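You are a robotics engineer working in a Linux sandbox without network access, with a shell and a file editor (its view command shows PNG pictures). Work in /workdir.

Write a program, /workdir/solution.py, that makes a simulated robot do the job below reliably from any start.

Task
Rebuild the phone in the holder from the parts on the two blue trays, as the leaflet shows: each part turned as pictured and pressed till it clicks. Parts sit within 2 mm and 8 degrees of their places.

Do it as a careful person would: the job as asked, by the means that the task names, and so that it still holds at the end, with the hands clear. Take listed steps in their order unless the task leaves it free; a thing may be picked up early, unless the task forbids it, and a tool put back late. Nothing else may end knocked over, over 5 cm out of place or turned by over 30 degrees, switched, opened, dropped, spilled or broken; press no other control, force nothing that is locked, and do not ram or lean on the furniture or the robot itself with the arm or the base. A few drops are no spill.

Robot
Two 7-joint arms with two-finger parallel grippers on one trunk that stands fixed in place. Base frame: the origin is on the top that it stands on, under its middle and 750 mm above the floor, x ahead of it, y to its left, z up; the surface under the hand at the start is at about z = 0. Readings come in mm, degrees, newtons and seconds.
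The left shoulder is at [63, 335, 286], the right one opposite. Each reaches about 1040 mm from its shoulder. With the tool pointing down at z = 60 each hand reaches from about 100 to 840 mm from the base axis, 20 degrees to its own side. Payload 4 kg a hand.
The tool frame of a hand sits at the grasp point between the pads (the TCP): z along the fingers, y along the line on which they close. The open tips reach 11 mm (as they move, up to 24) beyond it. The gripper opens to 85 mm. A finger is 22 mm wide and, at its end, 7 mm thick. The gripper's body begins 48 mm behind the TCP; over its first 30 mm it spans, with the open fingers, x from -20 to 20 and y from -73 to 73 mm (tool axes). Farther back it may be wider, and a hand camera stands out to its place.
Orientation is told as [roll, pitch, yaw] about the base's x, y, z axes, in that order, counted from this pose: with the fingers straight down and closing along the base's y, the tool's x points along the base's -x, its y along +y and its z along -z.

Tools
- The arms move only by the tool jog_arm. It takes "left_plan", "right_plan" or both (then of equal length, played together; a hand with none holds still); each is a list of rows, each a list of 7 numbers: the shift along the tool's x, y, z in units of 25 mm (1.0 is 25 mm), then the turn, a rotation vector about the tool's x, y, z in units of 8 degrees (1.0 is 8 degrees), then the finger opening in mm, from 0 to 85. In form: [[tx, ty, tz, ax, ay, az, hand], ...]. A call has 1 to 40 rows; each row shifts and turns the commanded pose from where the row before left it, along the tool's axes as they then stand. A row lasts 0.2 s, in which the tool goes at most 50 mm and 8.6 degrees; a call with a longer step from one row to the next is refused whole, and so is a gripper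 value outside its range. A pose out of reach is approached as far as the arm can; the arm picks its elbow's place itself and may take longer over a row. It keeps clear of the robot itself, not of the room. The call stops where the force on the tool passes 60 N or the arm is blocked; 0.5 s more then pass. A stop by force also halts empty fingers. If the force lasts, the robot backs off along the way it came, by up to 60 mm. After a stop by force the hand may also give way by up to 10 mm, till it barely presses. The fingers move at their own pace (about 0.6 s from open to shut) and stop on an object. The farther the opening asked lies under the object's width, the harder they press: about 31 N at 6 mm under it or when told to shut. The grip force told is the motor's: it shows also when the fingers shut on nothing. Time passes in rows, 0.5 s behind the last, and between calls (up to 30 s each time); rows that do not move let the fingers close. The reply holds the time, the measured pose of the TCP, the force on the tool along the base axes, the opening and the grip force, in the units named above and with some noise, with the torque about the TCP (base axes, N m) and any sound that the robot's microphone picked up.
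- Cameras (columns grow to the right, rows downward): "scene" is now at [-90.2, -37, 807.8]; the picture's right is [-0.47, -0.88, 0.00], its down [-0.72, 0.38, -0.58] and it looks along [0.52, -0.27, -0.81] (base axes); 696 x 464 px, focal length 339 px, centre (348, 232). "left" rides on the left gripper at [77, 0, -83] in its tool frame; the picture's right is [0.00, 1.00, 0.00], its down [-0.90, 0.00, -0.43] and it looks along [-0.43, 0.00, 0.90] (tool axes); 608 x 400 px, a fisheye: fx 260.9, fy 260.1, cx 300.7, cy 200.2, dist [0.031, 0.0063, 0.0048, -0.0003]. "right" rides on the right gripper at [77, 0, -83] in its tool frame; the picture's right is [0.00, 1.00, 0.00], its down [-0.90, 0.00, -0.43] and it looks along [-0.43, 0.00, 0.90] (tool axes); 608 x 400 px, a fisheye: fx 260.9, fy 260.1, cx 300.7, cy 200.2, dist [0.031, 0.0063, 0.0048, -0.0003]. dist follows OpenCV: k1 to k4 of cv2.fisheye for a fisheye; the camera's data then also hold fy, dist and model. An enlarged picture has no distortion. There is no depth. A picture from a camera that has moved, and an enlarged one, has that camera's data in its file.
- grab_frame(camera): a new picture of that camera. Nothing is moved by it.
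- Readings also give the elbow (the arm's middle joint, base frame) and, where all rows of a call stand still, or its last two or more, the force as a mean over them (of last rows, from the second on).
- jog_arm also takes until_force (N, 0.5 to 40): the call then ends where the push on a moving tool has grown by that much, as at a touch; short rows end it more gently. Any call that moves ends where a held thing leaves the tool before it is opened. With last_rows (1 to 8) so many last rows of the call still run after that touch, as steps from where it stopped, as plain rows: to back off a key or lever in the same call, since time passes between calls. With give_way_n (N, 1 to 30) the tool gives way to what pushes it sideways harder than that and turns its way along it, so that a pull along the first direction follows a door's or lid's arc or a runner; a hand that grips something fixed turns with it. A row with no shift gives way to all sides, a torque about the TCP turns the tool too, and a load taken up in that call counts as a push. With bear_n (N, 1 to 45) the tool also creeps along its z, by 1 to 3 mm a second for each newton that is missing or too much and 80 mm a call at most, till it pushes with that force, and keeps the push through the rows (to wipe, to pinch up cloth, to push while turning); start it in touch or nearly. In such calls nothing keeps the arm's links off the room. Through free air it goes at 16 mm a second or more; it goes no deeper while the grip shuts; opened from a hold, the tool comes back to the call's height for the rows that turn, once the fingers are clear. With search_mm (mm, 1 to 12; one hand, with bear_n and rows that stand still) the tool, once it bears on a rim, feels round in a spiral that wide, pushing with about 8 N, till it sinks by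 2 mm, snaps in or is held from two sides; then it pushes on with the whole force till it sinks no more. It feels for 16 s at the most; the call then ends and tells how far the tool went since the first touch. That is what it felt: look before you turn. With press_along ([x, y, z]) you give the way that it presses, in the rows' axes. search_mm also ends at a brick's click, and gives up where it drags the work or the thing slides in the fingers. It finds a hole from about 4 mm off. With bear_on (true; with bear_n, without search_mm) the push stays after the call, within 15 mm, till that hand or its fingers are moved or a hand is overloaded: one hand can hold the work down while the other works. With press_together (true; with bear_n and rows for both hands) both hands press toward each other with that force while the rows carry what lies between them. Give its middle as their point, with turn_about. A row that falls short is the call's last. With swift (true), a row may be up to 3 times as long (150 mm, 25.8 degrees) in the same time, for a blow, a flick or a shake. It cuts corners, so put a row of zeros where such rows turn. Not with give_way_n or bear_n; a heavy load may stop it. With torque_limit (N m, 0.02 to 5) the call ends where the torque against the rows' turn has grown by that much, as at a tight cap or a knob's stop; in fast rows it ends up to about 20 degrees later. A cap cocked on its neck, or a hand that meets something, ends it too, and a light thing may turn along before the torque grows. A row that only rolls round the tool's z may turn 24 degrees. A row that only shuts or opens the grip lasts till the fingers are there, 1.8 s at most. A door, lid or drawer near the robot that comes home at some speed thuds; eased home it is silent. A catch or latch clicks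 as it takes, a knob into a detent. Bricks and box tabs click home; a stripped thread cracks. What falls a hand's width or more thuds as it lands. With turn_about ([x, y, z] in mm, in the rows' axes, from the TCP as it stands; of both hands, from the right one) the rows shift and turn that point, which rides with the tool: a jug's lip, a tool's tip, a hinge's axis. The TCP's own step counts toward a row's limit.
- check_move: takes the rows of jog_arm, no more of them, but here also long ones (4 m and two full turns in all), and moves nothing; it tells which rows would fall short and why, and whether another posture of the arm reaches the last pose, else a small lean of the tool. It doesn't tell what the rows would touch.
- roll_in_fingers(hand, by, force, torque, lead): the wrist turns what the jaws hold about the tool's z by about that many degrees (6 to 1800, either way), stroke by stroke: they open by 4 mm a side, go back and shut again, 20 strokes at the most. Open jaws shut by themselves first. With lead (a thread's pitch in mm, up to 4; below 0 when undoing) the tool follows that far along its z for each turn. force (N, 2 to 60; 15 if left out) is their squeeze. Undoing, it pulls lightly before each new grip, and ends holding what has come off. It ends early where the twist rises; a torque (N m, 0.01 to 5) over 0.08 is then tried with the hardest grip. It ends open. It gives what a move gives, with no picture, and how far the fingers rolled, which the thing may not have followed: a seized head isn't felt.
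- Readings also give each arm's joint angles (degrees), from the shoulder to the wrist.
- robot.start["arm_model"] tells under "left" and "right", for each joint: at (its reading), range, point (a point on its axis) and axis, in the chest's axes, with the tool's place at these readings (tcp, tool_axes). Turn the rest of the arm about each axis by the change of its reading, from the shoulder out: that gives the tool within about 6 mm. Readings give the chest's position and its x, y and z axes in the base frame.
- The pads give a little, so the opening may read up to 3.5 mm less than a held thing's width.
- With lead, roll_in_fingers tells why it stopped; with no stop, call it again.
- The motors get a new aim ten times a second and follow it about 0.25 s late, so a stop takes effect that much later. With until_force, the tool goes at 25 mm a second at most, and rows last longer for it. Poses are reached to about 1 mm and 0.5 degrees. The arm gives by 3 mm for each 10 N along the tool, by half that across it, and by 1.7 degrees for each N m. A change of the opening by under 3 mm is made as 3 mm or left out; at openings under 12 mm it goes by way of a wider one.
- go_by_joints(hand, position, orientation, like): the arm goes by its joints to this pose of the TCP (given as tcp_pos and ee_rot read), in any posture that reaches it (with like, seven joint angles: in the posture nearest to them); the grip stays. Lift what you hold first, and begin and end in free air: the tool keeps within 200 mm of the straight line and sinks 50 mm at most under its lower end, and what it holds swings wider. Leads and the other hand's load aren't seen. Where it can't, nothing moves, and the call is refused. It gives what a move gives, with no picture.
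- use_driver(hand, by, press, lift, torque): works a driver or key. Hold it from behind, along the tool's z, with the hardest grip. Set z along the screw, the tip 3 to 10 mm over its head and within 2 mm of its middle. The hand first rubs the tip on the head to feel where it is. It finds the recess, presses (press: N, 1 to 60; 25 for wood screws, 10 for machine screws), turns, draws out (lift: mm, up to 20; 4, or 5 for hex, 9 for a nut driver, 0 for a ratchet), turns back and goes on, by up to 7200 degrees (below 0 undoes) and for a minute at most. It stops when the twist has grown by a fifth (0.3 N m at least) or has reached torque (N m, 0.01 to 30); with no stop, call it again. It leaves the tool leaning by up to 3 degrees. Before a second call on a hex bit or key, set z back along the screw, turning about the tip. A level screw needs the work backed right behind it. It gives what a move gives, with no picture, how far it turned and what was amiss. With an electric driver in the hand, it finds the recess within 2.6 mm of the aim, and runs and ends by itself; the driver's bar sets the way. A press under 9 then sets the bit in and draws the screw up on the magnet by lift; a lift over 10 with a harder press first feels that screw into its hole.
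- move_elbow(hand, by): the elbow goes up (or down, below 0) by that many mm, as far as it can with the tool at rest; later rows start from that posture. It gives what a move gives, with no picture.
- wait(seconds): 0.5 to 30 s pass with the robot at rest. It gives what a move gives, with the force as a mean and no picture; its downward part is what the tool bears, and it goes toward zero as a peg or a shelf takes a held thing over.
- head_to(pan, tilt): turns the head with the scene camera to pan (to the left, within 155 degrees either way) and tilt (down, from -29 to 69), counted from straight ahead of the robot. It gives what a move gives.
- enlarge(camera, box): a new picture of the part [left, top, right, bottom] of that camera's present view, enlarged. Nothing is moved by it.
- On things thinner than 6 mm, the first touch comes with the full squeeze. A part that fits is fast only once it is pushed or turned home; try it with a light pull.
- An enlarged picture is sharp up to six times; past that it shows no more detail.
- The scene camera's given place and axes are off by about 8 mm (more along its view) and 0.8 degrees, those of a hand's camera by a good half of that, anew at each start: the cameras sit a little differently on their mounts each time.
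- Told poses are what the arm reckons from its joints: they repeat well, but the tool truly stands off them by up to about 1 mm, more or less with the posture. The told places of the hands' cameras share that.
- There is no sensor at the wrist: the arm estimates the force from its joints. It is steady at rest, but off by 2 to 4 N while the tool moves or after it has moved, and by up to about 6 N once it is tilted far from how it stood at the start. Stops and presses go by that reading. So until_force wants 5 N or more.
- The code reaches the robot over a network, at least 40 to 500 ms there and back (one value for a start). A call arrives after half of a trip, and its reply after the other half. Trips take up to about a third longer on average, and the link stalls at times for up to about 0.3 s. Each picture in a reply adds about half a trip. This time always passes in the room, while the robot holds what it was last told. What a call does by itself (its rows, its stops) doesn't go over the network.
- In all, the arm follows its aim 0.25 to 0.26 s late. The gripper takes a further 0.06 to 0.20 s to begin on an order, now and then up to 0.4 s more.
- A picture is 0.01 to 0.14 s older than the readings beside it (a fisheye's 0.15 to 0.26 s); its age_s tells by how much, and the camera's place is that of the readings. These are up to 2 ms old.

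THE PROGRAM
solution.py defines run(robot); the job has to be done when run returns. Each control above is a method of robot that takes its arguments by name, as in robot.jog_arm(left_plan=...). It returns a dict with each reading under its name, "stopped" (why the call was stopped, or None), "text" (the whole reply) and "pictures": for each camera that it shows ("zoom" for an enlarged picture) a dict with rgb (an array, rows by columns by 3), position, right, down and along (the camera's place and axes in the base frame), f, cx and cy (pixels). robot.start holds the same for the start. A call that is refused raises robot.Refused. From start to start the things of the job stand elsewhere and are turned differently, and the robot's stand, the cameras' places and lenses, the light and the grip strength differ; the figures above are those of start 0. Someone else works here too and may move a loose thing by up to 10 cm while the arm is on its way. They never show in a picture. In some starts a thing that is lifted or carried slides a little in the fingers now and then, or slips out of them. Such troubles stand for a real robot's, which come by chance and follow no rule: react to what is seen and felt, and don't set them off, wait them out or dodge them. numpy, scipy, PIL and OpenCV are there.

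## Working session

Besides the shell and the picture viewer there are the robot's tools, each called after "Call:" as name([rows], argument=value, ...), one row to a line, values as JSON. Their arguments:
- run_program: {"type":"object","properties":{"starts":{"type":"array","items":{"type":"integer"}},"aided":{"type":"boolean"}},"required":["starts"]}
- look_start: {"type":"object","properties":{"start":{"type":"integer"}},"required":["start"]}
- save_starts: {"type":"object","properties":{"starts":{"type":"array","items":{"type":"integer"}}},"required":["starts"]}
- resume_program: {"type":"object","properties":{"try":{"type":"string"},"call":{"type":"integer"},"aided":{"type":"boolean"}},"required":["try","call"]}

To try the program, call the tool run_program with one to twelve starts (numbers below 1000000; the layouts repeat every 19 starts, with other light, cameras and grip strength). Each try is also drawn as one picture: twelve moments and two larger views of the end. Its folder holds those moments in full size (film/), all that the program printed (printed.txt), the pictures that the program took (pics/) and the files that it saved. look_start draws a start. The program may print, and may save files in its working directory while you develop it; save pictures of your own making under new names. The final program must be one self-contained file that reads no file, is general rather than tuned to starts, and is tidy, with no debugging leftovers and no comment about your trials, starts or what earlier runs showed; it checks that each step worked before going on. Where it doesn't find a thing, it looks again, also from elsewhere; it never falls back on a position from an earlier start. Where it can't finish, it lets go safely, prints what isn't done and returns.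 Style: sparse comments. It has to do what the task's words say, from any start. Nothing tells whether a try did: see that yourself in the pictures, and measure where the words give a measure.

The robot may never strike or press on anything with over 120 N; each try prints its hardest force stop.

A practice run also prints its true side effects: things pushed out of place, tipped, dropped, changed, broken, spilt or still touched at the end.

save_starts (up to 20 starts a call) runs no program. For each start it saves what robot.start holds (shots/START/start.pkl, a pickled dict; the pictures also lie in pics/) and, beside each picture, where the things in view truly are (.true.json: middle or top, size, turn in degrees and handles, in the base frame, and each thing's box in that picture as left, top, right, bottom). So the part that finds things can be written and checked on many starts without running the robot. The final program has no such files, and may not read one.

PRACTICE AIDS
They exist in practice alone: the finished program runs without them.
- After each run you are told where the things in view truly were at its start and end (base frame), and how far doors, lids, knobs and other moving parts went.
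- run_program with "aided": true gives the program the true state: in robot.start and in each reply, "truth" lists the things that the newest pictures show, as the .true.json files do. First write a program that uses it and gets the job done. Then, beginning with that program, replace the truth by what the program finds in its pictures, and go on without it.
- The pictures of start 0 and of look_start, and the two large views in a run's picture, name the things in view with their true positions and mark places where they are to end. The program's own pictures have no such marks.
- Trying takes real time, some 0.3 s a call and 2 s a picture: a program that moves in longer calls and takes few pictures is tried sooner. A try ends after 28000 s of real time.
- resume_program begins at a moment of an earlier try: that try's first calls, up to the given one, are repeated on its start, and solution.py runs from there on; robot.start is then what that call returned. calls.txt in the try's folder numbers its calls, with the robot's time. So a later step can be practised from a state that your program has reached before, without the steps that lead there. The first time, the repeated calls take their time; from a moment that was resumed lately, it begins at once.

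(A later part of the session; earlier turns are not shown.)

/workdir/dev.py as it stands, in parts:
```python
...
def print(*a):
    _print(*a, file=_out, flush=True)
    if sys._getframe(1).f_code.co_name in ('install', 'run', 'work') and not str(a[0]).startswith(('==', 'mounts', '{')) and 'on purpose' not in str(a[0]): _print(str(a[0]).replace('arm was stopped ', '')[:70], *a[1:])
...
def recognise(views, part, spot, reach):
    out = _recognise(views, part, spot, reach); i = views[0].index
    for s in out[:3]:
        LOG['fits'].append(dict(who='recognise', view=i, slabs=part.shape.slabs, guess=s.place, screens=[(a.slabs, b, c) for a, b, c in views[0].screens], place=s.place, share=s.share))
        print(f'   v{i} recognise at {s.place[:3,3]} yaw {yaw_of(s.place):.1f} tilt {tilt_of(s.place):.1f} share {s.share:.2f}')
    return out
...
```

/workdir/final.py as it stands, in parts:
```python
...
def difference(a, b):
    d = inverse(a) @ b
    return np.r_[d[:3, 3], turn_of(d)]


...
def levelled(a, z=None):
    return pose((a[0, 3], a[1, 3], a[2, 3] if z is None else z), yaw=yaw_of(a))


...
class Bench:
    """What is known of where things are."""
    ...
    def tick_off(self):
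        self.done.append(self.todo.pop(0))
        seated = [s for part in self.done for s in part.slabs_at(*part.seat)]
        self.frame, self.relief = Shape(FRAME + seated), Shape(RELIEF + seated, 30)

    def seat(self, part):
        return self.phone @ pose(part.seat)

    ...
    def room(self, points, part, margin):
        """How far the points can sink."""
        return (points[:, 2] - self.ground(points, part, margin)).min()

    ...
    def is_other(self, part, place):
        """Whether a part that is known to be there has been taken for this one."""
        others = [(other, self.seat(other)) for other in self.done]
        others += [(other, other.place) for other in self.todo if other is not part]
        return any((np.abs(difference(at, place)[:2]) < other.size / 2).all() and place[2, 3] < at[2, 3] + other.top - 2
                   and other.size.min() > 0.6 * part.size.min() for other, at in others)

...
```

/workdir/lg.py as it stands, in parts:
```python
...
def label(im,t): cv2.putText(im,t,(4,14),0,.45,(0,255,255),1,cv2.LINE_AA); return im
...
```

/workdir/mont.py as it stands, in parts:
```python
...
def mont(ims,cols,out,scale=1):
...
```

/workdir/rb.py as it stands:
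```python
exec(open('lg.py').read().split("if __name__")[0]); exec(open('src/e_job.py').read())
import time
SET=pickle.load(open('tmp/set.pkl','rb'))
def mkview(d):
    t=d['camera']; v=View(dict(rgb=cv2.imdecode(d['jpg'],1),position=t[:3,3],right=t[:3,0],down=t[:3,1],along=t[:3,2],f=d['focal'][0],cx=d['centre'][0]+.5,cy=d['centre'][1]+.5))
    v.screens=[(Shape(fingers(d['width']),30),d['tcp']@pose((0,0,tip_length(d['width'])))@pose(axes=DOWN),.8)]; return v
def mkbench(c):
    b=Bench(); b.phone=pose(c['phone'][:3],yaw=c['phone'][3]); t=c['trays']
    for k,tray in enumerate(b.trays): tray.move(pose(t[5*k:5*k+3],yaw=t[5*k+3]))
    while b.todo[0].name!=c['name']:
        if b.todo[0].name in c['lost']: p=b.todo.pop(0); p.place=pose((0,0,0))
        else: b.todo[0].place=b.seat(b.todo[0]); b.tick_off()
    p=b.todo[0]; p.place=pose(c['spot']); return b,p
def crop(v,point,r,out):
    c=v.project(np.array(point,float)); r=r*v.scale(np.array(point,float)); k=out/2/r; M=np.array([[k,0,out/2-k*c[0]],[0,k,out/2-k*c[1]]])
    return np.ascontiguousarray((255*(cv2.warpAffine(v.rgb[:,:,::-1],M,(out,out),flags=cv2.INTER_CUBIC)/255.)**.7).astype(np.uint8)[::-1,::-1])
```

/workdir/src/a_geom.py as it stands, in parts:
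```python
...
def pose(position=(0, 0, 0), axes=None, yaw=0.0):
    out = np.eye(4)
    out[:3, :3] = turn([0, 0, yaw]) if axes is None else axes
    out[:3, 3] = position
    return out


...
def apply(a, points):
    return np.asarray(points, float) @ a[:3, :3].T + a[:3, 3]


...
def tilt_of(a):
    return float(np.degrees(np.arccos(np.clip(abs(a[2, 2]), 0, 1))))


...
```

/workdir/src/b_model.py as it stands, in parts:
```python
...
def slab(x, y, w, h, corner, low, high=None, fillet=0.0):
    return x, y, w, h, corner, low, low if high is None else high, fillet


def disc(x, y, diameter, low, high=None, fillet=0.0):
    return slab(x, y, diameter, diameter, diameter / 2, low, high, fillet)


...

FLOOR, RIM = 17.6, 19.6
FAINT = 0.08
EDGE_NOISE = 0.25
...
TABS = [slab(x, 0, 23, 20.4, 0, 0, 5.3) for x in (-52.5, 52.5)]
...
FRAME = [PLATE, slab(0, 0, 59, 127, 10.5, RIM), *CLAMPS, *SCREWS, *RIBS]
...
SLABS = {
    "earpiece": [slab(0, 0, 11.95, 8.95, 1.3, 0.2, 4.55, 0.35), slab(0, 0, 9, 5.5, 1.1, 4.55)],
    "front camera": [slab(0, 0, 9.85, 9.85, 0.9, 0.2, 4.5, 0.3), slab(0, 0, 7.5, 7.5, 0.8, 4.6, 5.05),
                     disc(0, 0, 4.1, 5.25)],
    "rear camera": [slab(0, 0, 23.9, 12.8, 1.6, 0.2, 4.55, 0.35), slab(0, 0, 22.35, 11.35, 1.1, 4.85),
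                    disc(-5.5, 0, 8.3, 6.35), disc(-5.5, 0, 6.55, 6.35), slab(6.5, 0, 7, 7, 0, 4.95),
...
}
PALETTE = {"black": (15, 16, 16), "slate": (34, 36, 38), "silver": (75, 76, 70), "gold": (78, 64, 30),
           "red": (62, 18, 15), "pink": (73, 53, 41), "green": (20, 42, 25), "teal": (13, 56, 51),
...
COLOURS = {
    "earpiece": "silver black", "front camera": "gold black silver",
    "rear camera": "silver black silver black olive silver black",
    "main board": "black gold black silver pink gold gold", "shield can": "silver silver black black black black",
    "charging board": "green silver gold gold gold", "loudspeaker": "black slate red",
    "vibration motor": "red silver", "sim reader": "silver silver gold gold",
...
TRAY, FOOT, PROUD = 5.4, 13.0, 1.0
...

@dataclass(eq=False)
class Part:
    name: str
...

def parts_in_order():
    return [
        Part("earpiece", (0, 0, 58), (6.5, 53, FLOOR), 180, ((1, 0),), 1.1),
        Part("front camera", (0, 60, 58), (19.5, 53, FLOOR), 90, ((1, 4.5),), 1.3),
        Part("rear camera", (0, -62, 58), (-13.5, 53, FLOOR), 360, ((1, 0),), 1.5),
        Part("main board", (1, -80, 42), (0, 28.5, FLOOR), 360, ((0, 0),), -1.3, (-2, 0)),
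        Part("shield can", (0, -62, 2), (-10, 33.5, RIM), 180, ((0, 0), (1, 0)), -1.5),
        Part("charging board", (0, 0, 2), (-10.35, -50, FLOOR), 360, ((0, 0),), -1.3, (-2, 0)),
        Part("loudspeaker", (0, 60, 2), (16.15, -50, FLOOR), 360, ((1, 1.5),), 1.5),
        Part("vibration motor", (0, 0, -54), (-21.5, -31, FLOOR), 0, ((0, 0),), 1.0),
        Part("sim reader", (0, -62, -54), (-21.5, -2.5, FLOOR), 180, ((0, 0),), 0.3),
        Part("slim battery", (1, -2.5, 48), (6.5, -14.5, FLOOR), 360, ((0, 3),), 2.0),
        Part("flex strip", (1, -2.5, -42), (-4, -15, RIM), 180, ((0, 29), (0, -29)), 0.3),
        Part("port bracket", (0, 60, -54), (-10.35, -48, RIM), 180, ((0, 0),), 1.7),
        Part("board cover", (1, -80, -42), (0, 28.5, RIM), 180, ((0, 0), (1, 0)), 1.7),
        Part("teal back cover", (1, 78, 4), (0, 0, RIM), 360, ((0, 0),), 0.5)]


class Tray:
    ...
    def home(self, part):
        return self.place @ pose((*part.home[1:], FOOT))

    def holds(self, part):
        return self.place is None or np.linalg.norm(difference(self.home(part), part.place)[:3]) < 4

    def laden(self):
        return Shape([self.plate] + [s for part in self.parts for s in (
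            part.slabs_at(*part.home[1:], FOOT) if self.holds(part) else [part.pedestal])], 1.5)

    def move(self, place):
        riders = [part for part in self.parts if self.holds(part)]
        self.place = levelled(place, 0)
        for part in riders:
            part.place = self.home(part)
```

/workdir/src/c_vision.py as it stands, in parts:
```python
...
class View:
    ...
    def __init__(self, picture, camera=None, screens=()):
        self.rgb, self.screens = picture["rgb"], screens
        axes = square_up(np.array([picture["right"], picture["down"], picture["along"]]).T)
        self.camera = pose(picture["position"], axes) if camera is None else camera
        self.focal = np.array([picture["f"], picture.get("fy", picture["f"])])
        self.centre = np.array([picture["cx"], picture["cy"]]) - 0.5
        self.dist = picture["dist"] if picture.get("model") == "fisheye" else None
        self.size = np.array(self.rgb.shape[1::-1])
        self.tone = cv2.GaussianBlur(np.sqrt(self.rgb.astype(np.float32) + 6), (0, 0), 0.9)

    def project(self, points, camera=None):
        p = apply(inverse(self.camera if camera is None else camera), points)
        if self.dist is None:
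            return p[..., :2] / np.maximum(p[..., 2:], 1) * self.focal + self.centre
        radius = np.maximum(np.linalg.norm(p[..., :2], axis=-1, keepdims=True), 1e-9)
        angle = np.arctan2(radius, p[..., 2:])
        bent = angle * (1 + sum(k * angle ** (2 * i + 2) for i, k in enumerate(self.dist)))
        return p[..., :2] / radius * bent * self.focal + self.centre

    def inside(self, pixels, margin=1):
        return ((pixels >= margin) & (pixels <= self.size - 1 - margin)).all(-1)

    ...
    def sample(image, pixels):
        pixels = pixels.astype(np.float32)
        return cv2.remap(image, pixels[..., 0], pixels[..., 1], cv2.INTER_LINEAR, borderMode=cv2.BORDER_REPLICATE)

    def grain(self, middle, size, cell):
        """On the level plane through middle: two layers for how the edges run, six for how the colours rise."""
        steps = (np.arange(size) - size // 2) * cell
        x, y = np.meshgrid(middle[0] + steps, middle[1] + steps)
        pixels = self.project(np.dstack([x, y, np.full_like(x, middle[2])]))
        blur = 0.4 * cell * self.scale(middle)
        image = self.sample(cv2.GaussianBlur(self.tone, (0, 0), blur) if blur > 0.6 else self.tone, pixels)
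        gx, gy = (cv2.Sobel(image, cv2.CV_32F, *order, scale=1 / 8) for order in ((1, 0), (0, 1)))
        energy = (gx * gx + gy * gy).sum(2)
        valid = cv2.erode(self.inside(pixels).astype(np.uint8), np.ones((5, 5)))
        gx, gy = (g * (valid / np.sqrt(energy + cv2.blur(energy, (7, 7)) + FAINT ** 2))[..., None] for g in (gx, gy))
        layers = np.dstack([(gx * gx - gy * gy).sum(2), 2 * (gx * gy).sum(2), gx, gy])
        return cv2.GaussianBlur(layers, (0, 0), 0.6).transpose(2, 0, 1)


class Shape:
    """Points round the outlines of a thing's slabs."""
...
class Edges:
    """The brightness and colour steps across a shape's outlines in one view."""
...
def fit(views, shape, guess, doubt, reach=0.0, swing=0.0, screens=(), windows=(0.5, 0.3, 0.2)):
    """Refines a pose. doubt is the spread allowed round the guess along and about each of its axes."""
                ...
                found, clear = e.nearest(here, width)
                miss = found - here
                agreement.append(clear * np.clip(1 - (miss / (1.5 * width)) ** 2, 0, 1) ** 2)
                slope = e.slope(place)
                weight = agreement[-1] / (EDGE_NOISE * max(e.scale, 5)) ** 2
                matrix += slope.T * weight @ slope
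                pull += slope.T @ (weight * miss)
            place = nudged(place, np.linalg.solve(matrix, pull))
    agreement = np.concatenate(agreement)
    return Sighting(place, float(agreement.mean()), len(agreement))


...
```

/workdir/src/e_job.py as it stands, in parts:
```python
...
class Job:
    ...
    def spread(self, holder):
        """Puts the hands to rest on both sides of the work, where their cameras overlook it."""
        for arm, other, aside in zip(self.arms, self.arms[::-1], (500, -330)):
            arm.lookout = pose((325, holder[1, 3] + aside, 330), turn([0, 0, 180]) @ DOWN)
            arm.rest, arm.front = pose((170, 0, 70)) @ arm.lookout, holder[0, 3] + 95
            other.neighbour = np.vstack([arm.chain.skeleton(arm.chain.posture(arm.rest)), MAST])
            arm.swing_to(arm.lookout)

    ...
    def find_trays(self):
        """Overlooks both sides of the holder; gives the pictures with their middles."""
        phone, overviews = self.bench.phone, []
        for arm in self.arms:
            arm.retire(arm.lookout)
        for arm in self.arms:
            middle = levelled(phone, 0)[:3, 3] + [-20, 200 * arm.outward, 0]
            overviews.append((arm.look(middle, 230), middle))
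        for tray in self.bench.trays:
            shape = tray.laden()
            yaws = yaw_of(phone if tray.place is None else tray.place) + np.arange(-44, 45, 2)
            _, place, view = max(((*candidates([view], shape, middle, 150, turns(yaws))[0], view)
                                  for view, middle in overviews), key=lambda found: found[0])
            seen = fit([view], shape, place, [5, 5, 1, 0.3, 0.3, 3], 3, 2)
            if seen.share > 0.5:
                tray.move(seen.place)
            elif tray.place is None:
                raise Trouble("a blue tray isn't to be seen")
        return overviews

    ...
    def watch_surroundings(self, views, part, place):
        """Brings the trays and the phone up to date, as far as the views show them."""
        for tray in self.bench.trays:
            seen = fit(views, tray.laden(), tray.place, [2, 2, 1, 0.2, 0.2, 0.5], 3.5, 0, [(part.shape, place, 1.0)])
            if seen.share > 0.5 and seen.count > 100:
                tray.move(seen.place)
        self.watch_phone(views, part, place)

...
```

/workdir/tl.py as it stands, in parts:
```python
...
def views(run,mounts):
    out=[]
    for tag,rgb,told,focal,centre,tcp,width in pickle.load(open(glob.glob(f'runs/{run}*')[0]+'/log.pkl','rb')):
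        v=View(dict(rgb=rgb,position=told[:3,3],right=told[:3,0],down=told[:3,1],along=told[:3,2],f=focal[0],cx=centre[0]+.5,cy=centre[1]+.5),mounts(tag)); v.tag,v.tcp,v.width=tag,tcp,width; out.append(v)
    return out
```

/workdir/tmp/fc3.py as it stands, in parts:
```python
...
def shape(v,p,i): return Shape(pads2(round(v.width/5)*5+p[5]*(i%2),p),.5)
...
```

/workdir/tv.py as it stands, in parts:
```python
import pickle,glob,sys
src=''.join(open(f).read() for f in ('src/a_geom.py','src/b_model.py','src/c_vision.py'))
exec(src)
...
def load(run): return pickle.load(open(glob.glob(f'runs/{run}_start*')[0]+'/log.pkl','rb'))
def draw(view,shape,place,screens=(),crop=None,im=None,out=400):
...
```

```bash
cd /workdir; python mkset.py 034_start9 034_start18; cat > tmp/show_bad.py <<'P'
exec(open('rb.py').read())
ims=[];seen=set()
for k,c in enumerate(SET):
    t=c['truth']
    if c['present'] and t[4]>46:
        key=(c['run'],c['name'],*t)
        print(k,c['run'],c['name'],t, 'dup' if key in seen else '')
        if key in seen: continue
        seen.add(key)
        b,p=mkbench(c)
        for d in c['views']:
            ims.append(label(crop(mkview(d),t[:3],p.shape.radius+7,250),f"{k} {c['name'][:9]} {t[4]:.0f}"))
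mont(ims,6,'tmp/a.png'); print(len(ims))
P
python tmp/show_bad.py
```

```text
193 134
33 032_start7 flex strip [278.0, -148.0, 5.0, 91.0, 169.0] 
35 032_start7 flex strip [278.0, -148.0, 5.0, 91.0, 169.0] dup
37 032_start7 flex strip [278.0, -148.0, 5.0, 91.0, 169.0] dup
38 032_start7 flex strip [278.0, -145.0, 5.0, 96.0, 171.0] 
103 034_start9 front camera [305.0, 17.0, 5.0, -76.0, 48.0] 
104 034_start9 front camera [333.0, -59.0, 20.0, -92.0, 180.0] 
107 034_start9 front camera [333.0, -59.0, 20.0, -92.0, 180.0] dup
114 034_start9 shield can [319.0, 12.0, 8.0, -79.0, 90.0] 
124 034_start9 loudspeaker [232.0, 8.0, 8.0, 104.0, 180.0] 
125 034_start9 loudspeaker [232.0, 8.0, 8.0, 104.0, 180.0] dup
127 034_start9 vibration motor [272.0, 9.0, 6.0, -24.0, 90.0] 
130 034_start9 sim reader [274.0, 13.0, 9.0, -75.0, 55.0] 
132 034_start9 sim reader [274.0, 13.0, 9.0, -75.0, 55.0] dup
138 034_start9 port bracket [226.0, -26.0, 19.0, -87.0, 157.0] 
146 034_start18 earpiece [333.0, -66.0, 17.0, 101.0, 90.0] 
148 034_start18 earpiece [333.0, -66.0, 17.0, 101.0, 90.0] dup
149 034_start18 earpiece [333.0, -66.0, 17.0, 101.0, 90.0] dup
151 034_start18 front camera [321.0, -38.0, 3.0, -152.0, 180.0] 
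154 034_start18 rear camera [326.0, 32.0, 3.0, -88.0, 180.0] 
165 034_start18 charging board [246.0, 1.0, 7.0, -90.0, 166.0] 
169 034_start18 loudspeaker [241.0, -38.0, 8.0, 109.0, 180.0] 
170 034_start18 loudspeaker [241.0, -38.0, 8.0, 109.0, 180.0] dup
174 034_start18 sim reader [149.0, 88.0, 7.0, 93.0, 180.0] 
175 034_start18 sim reader [149.0, 88.0, 7.0, 93.0, 180.0] dup
30
```

View /workdir/tmp/a.png

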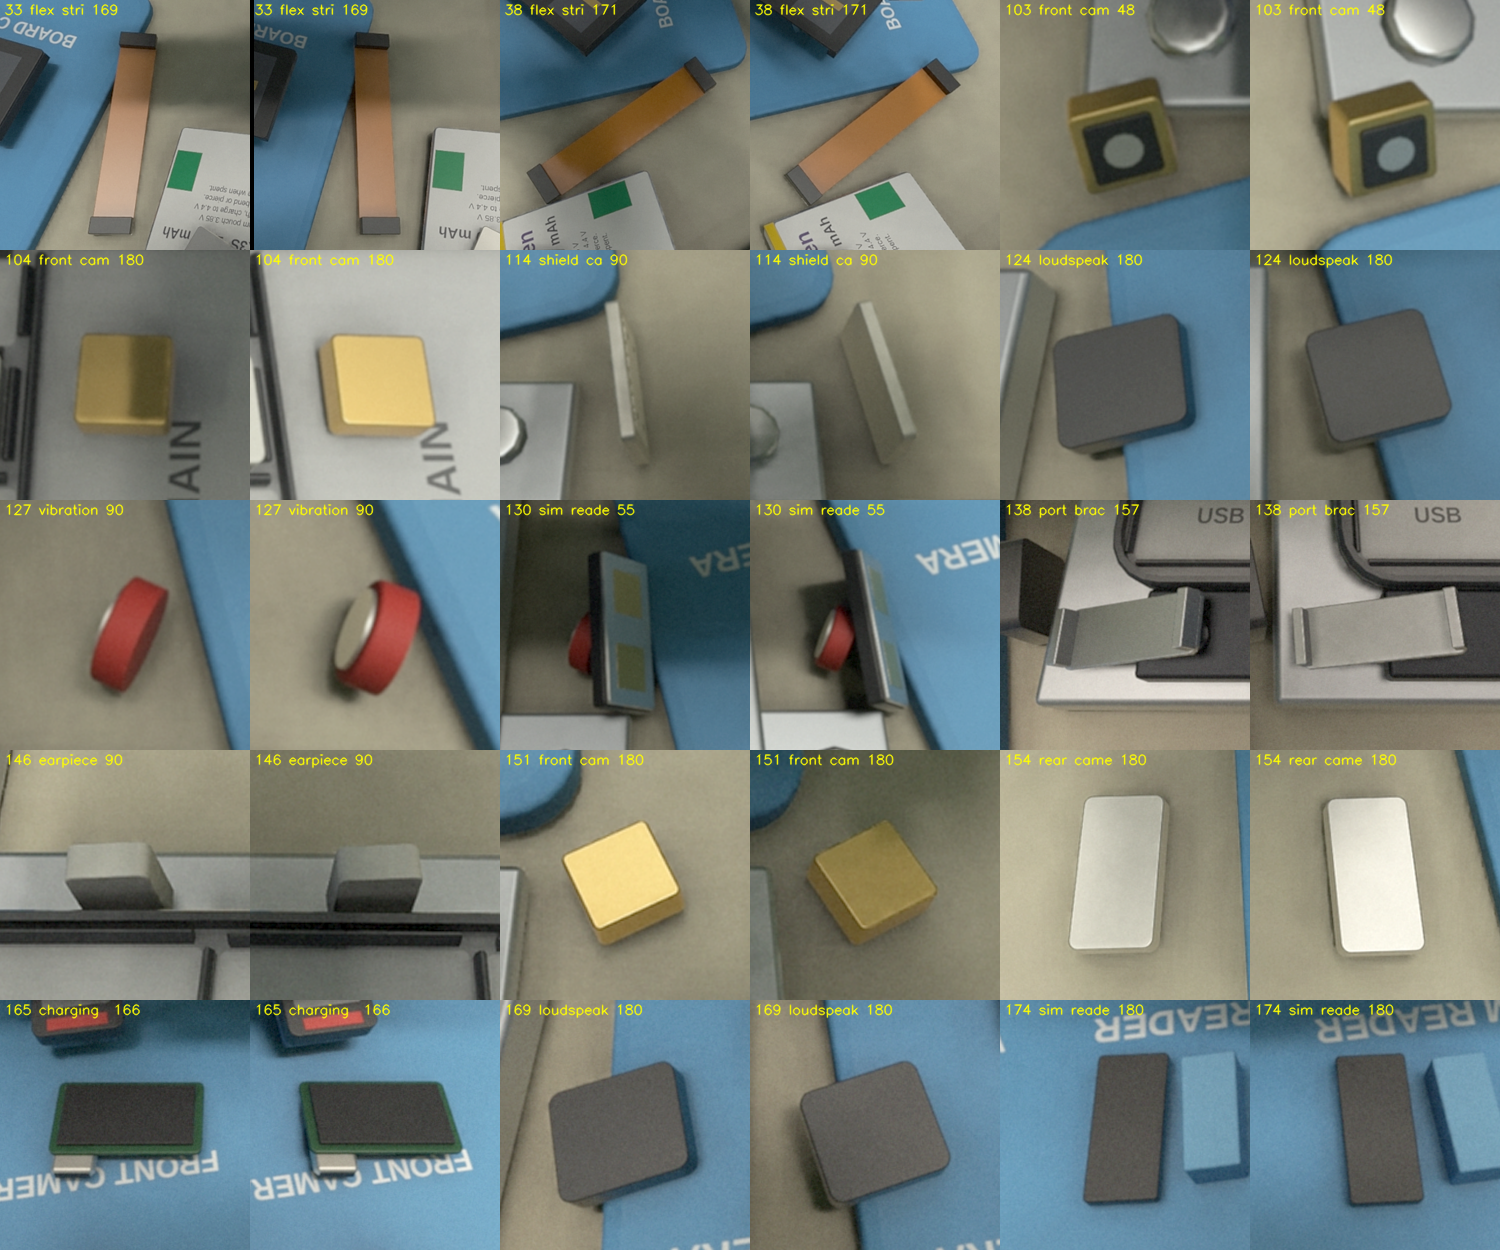

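```bash
cd /workdir; cp -r src src_034; python - <<'P'
import re
s=open('src/b_model.py').read()
s=s.replace('''FLOOR, RIM = 17.6, 19.6
''','''def creased(slabs):
    """With the upper edges of the near sides as well."""
    return [*slabs, *(slab(x, y, w - fillet, h - fillet, corner, high)
                      for x, y, w, h, corner, low, high, fillet in slabs if high - low > 2)]


FLOOR, RIM = 17.6, 19.6
''')
s=s.replace('''PALETTE = {''','''LEGS = {
    "main board": [slab(0, 0, 49.6, 29.6, 0, 0, 1)],
    "charging board": [slab(0, 0, 28, 14.6, 0, 0, 1)],
    "flex strip": [slab(0, y, 12.6, 5, 0, 0, 3.1) for y in (-31.25, 31.25)],
    "port bracket": [slab(x, 0, 1.6, 10.85, 0, 0, 4) for x in (-14.15, 14.15)],
    "board cover": [slab(x, 0, 1.6, 31, 0, 0, 4) for x in (-24.75, 24.75)],
}
PALETTE = {''')
a=s.index('@dataclass(eq=False)\nclass Part:'); b=s.index('def parts_in_order')
s=s[:a]+'''class Aspect:
    """A part as it is with one of its faces up. swing is the turn that would set it upright."""

    def __init__(self, slabs, period, swing=0, colours=(), grips=None):
        self.shape = Shape(slabs, 0.5, colours)
        self.period, self.swing = period, swing
        self.top = float(self.shape.high.max())
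        self.size, self.corner = np.array(slabs[0][2:4]), slabs[0][4]
        self.rim = float(self.shape.slabs[(self.shape.slabs[:, 2:4] > 0.93 * self.size).any(1), 6].max())
        self.sole = np.array([(*xy, 0) for xy in product(*[np.linspace(-1, 1, 7) * (half - 0.3 * self.corner)
                                                            for half in self.size / 2])])
        self.spare_grips = grips or [(axis, shift) for axis in (0, 1) for shift in range(-48, 49, 4) if
                                     self.size[axis] < 70 and abs(shift) <= self.size[1 - axis] / 2 - self.corner + 6]

    def doubt(self, *spread):
        return [*spread[:5], spread[5] if self.period else 0.01]


@dataclass(eq=False)
class Part:
    name: str
    home: tuple     # its tray, and its pedestal's place there
    seat: tuple     # the middle of its foot in the phone
    symmetry: int   # the turn after which it looks the same; 0 if round
    grips: tuple    # those with room in the phone: the axis along which the fingers close, the shift across
    bite: float     # the height of the fingertips over its foot
    button: tuple = (0, 0)

    def __post_init__(self):
        slabs = SLABS[self.name]
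        self.aspect = self.upright = Aspect(slabs, self.symmetry, 0, COLOURS[self.name].split())
        under = slabs[0][5]
        self.pedestal = slab(*self.home[1:], *0.7 * self.size, 0, TRAY, FOOT + (under if under > 2 else 0))
        self.fallen = self.fallen_aspects()
        self.place = None
        self.failures = Counter()

    def __getattr__(self, name):
        return getattr(self.aspect, name)

    def slabs_at(self, x, y, z):
        return [np.add(s, (x, y, 0, 0, 0, z, z, 0)) for s in SLABS[self.name]]

    def fallen_aspects(self):
        """Upside down, and on its sides, with its foot toward y."""
        solids = [s for s in SLABS[self.name] if s[6] - s[5] > 0.3] + LEGS.get(self.name, [])
        top = max(s[6] for s in solids)
        aspects = [Aspect(creased([slab(-x, y, w, h, corner, top - high, top - low, fillet)
                                   for x, y, w, h, corner, low, high, fillet in solids]),
                          self.symmetry if len(solids) > 1 else min(self.symmetry, 180), 180)]
        middle = (solids[0][5] + solids[0][6]) / 2
        for up in (0, 1)[self.symmetry < 180:]:
            if self.size[up] < 19:
                half = self.size[up] / 2
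                aspects.append(Aspect(creased([
                    slab(s[1 - up], middle - (s[5] + s[6]) / 2, s[3 - up], s[6] - s[5], 0,
                         half + s[up] - s[2 + up] / 2, half + s[up] + s[2 + up] / 2, s[4]) for s in solids]),
                    180, 90, grips=[(0, 0)]))
        return aspects


'''+s[b:]
s=s.replace('''        return self.place is None or np.linalg.norm(difference(self.home(part), part.place)[:3]) < 4
''','''        return self.place is None or not part.swing and np.linalg.norm(difference(self.home(part), part.place)[:3]) < 4
''')
s=s.replace('''        return Shape([self.plate] + [s for part in self.parts for s in (
            part.slabs_at(*part.home[1:], FOOT) if self.holds(part) else [part.pedestal])], 1.5)
''','''        return [self.plate] + [s for part in self.parts for s in (
            part.slabs_at(*part.home[1:], FOOT) if self.holds(part) else [part.pedestal])]
''')
open('src/b_model.py','w').write(s)

s=open('src/c_vision.py').read()
s=s.replace('''(0, 0), 0.9)

    def project''','''(0, 0), 0.9)
        self.fresh = np.ones(self.rgb.shape[:2], np.float32)

    def discount(self, shape, place):
        """Marks a known thing's outlines, so that they count little for another's."""
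        edges = Edges(self, shape, place, 0)
        for pixel in np.rint(edges.pixels).astype(int).tolist():
            cv2.circle(self.fresh, pixel, round(0.7 * self.focal[0] / self.camera[2, 3]), 0.3, -1)

    def project''')
s=s.replace('''        valid = cv2.erode(self.inside(pixels).astype(np.uint8), np.ones((5, 5)))
''','''        valid = cv2.erode(self.inside(pixels).astype(np.uint8), np.ones((5, 5)))
        valid = valid * np.sqrt(self.sample(self.fresh, pixels))
''')
s=s.replace('''    agreement = np.concatenate(agreement)
''','''    agreement = np.concatenate([a * e.view.sample(e.view.fresh, e.pixels[None])[0] for a, e in zip(agreement, sets)])
''')
open('src/c_vision.py','w').write(s)

s=open('src/e_job.py').read()
s=s.replace("shape = tray.laden()","shape = Shape(tray.laden(), 1.5)").replace("seen = fit(views, tray.laden(), tray.place,","seen = fit(views, Shape(tray.laden(), 1.5), tray.place,")
open('src/e_job.py','w').write(s)
P
cat tv.py | head -12; cat > tmp/t5.py <<'P'
exec(open('rb.py').read())
def surround(b,p,views):
    for tray in b.trays:
        seen = fit(views, Shape(tray.laden(),1.5), tray.place, [2, 2, 1, 0.2, 0.2, 0.5], 3.5, 0)
        if seen.share > 0.5 and seen.count > 100: tray.move(seen.place)
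    seen = fit(views, b.frame, b.phone, [3, 3, 0.01, 0.01, 0.01, 1], 3.5, 0.5)
    if seen.share>.35 and seen.count>300: b.phone=levelled(seen.place)
    seated = [s for part in b.done for s in part.slabs_at(*part.seat)]
    known=[(Shape(creased([slab(0,0,81.5,166,.8,0,11.8),*FRAME[1:],*TABS,*[disc(x,0,10,5.3,8) for x in (-53.7,53.7)],*seated])),b.phone)]+[(Shape(creased(t.laden())),t.place) for t in b.trays]
    for v in views:
        for sh,pl in known: v.discount(sh,pl)
if __name__=='__main__':
    ims=[]
    for k in map(int,sys.argv[1:]):
        c=SET[k]; b,p=mkbench(c); views=[mkview(d) for d in c['views']]; t=time.time(); surround(b,p,views); print(time.time()-t)
        v=views[0]; im=(255*(v.rgb[:,:,::-1]/255.)**.7); im[...,2]=np.where(v.fresh<1,im[...,2]*.5+127,im[...,2]); ims.append(cv2.resize(im.astype(np.uint8)[::-1,::-1],(500,500),interpolation=cv2.INTER_AREA))
    mont(ims,3,'tmp/a.png')
P
python tmp/t5.py 104 124 138 146 165 174
```

```text
import pickle,glob,sys
src=''.join(open(f).read() for f in ('src/a_geom.py','src/b_model.py','src/c_vision.py'))
exec(src)
from mont import mont
np.set_printoptions(precision=2,suppress=True,linewidth=200)
def load(run): return pickle.load(open(glob.glob(f'runs/{run}_start*')[0]+'/log.pkl','rb'))
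def draw(view,shape,place,screens=(),crop=None,im=None,out=400):
    e=Edges(view,shape,place,.4,screens)
    c=view.project(apply(place,[0,0,2])); r=crop or shape.radius*view.scale(place[:3,3])*1.15+10
    k=out/2/r; M=np.array([[k,0,out/2-k*c[0]],[0,k,out/2-k*c[1]]])
    im=cv2.warpAffine(view.rgb[:,:,::-1],M,(out,out),flags=cv2.INTER_CUBIC)
    im=(255*(im/255.)**.7).astype(np.uint8)
1.273853063583374
1.1538712978363037
1.361335039138794
1.0578246116638184
1.1763684749603271
0.9062983989715576
```

View /workdir/tmp/a.png

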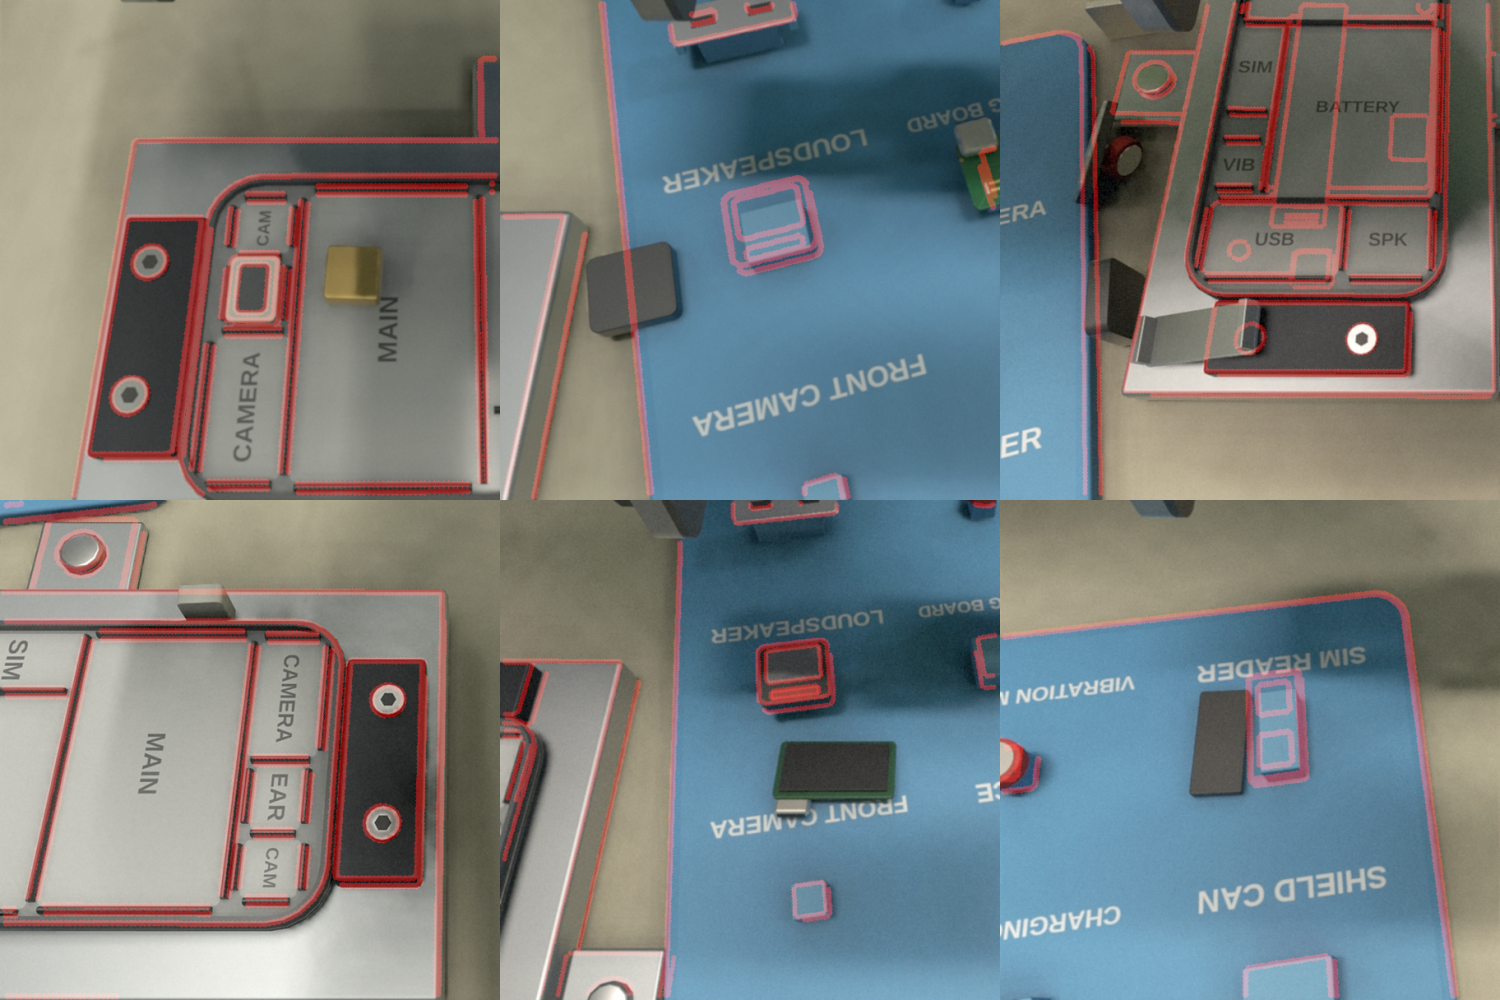

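```bash
cd /workdir; python - <<'P'
s=open('src/b_model.py').read()
s=s.replace("""for x, y, w, h, corner, low, high, fillet in solids]),
                          self.symmetry if len(solids) > 1 else min(self.symmetry, 180), 180)]""","""for x, y, w, h, corner, low, high, fillet in solids]), self.symmetry, 180)]""")
open('src/b_model.py','w').write(s)
s=open('rb.py').read()
a=s.index("    while b.todo[0].name"); b=s.index("def crop")
s=s[:a]+'''    for q in list(b.todo):
        if q.name==c['name']: p=q; break
        if q.name in c['lost']: b.todo.remove(q); q.place=pose((0,0,0)); gone=True
        elif not gone: q.place=b.seat(q); b.tick_off()
    p.place=pose((0,0,0)); return b,p
'''+s[b:]
s=s.replace("b=Bench();","gone=False; b=Bench();")
open('rb.py','w').write(s)
P
cat > tmp/t6.py <<'P'
__name__='x'; exec(open('tmp/t5.py').read())
cv2.setNumThreads(1)
def one(k):
    c=SET[k]; b,p=mkbench(c); views=[mkview(d) for d in c['views']]; surround(b,p,views); out=[]; t=time.time()
    for i,a in enumerate([p.upright]+p.fallen):
        p.aspect=a
        for s in recognise(views,a,c['spot'],40):
            gap=[b.room(apply(s.place,a.sole),p,m) for m in (-1.5,0,1.5)]
            out.append(dict(i=i,place=s.place,share=s.share,count=s.count,gap=gap,other=b.is_other(p,s.place),mid=apply(s.place,[0,0,a.top/2])))
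    return out,time.time()-t
part=int(sys.argv[1]); sel=eval(sys.argv[2]); res={}
for k in sel[part::2]:
    res[k]=one(k); pickle.dump(res,open(f'tmp/r6_{part}.pkl','wb'))
P
cat > tmp/t7.py <<'P'
import pickle,numpy as np,sys
exec(open('src/a_geom.py').read())
SET=pickle.load(open('tmp/set.pkl','rb')); R={}
for i in (0,1): R.update(pickle.load(open(f'tmp/r6_{i}.pkl','rb')))
for k in sorted(R):
    c=SET[k]; out,t=R[k]; tr=c['truth']
    for o in out: o['ok']=np.linalg.norm(o['mid'][:2]-tr[:2])<4; o['ev']=(o['share']-.35)*o['count']
    f=lambda o:f"{'UDSS'[o['i']]}{'*' if o['ok'] else ''} {o['share']:.2f}/{o['count']} t{tilt_of(o['place']):.0f} g{min(o['gap'],key=abs):.0f}{'o' if o['other'] else ''}"
    good=[max(g,key=lambda o:o['share']) for i in range(4) if (g:=[o for o in out if o['ok'] and o['i']==i])]
    bad=sorted([o for o in out if not o['ok']],key=lambda o:-o['share'])[:2]
    print(k,c['name'][:8],int(tr[4]) if c['present'] else '-',f'{t:.0f}s',' | '.join(map(f,good+bad)))
P
export OMP_NUM_THREADS=1 OPENBLAS_NUM_THREADS=1; SEL="[33,38,103,104,114,124,127,130,138,146,151,154,165,169,174,105,106,115,116,126,139,140,147,152,155,156,166,167]"; (python tmp/t6.py 0 "$SEL" & python tmp/t6.py 1 "$SEL"; wait) ; python tmp/t7.py
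```

```text
33 flex str 169 22s D* 0.69/1030 t11 g-1 | U 0.59/804 t11 g-3 | S 0.46/1130 t28 g-20
38 flex str 171 23s U* 0.67/804 t7 g-2 | D* 0.53/1051 t8 g-1 | U 0.62/804 t6 g-2 | S 0.55/1127 t4 g-10
103 front ca 48 15s U* 0.59/320 t49 g1 | D* 0.53/296 t17 g-0 | D 0.45/296 t31 g1 | S 0.38/244 t4 g32
104 front ca 180 16s D* 0.72/296 t2 g-1 | D 0.52/296 t27 g-13 | D 0.42/296 t41 g-23
105 front ca - 17s D 0.51/310 t41 g-7 | S 0.48/216 t52 g-10
106 front ca - 17s D 0.47/296 t11 g1 | S 0.41/192 t40 g-2
114 shield c 90 23s D 0.39/600 t0 g-9 | D 0.26/600 t29 g-14
115 shield c - 23s D 0.49/600 t47 g-3 | S 0.47/376 t57 g-11
116 shield c - 24s D 0.41/600 t33 g-1 | S 0.40/376 t35 g10
124 loudspea 180 34s U* 0.25/552 t34 g-6 | D* 0.57/532 t2 g1 | S 0.34/320 t67 g10 | S 0.29/300 t10 g-13
126 loudspea - 35s S 0.44/300 t64 g-11o | D 0.36/532 t18 g-3
127 vibratio 90 11s D* 0.56/243 t87 g-6 | S 0.39/148 t19 g-1 | S 0.35/148 t18 g-7
130 sim read 55 27s U* 0.33/808 t51 g-0 | D 0.41/600 t4 g-4 | D 0.38/600 t4 g-4
138 port bra 157 28s D* 0.51/599 t22 g-3 | S 0.44/575 t1 g-12 | D 0.36/605 t1 g-4
139 port bra - 24s S 0.44/587 t26 g13 | S 0.37/573 t18 g8
140 port bra - 25s S 0.39/584 t20 g-2 | D 0.39/587 t20 g-10
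146 earpiece 90 25s U* 0.28/268 t37 g-7 | S* 0.43/172 t21 g-0 | S 0.43/220 t7 g-17 | S 0.38/172 t5 g-5
147 earpiece - 24s S 0.44/220 t32 g-5 | S 0.43/172 t60 g-6
151 front ca 180 17s D* 0.90/296 t2 g-1 | S 0.48/266 t11 g-0 | D 0.41/296 t0 g-3
152 front ca - 18s U 0.68/282 t78 g-3 | S 0.54/192 t67 g1
154 rear cam 180 32s D* 0.73/556 t0 g1 | D 0.36/556 t4 g26 | U 0.27/952 t61 g3
155 rear cam - 33s D 0.48/556 t46 g3 | S 0.43/404 t63 g-0
156 rear cam - 31s D 0.37/556 t6 g-1 | S 0.34/296 t85 g10
165 charging 166 31s U* 0.47/630 t16 g-2 | D* 0.53/840 t16 g-4 | S 0.51/836 t29 g5 | S 0.39/615 t48 g-7
166 charging - 34s U 0.37/433 t68 g-28 | S 0.35/878 t5 g-2
167 charging - 25s S 0.37/837 t60 g18 | U 0.35/436 t66 g-9
169 loudspea 180 34s D* 0.64/532 t3 g-0 | S 0.75/320 t25 g-8 | S 0.74/320 t24 g-4
174 sim read 180 23s U* 0.47/808 t7 g-1 | D* 0.79/600 t1 g-0 | S 0.62/424 t55 g-5 | S 0.46/424 t65 g-11
```

```bash
cd /workdir; sed -n 12,22p tv.py; cat > tmp/t8.py <<'P'
__name__='x'; exec(open('tmp/t5.py').read())
R={}
for i in (0,1): R.update(pickle.load(open(f'tmp/r6_{i}.pkl','rb')))
ims=[]
for a in sys.argv[1:]:
    k=int(a.rstrip('UDSb')); c=SET[k]; b,p=mkbench(c); views=[mkview(d) for d in c['views']]; A=[p.upright]+p.fallen
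    out=R[k][0]
    if a[-1]=='b': o=max([o for o in out if np.linalg.norm(o['mid'][:2]-c['truth'][:2])>=4],key=lambda o:o['share'])
    else: o=max([o for o in out if np.linalg.norm(o['mid'][:2]-c['truth'][:2])<4 and 'UDSS'[o['i']]==a[-1]],key=lambda o:o['share'])
    for v in views: ims.append(label(np.ascontiguousarray(draw(v,A[o['i']].shape,o['place'],out=250)),f"{a} {o['share']:.2f}"))
mont(ims,6,'tmp/a.png')
P
python tmp/t8.py 124D 169D 169b 104D 154D 174D 138D 146S 165D 38D 38U 127D 106b 152b 174b
```

```text
    im=(255*(im/255.)**.7).astype(np.uint8)
    if e.count:
        f,cl=e.nearest(np.zeros(e.count),max(.2*e.scale,1))
        for p,ok in zip(e.pixels@M[:,:2].T+M[:,2],cl*(abs(f)<max(.2*e.scale,1))): cv2.circle(im,tuple(np.rint(p*16).astype(int)),14,(0,255,0) if ok>.5 else (0,0,255),-1,cv2.LINE_AA,4)
    return np.ascontiguousarray(im[::-1,::-1])
```

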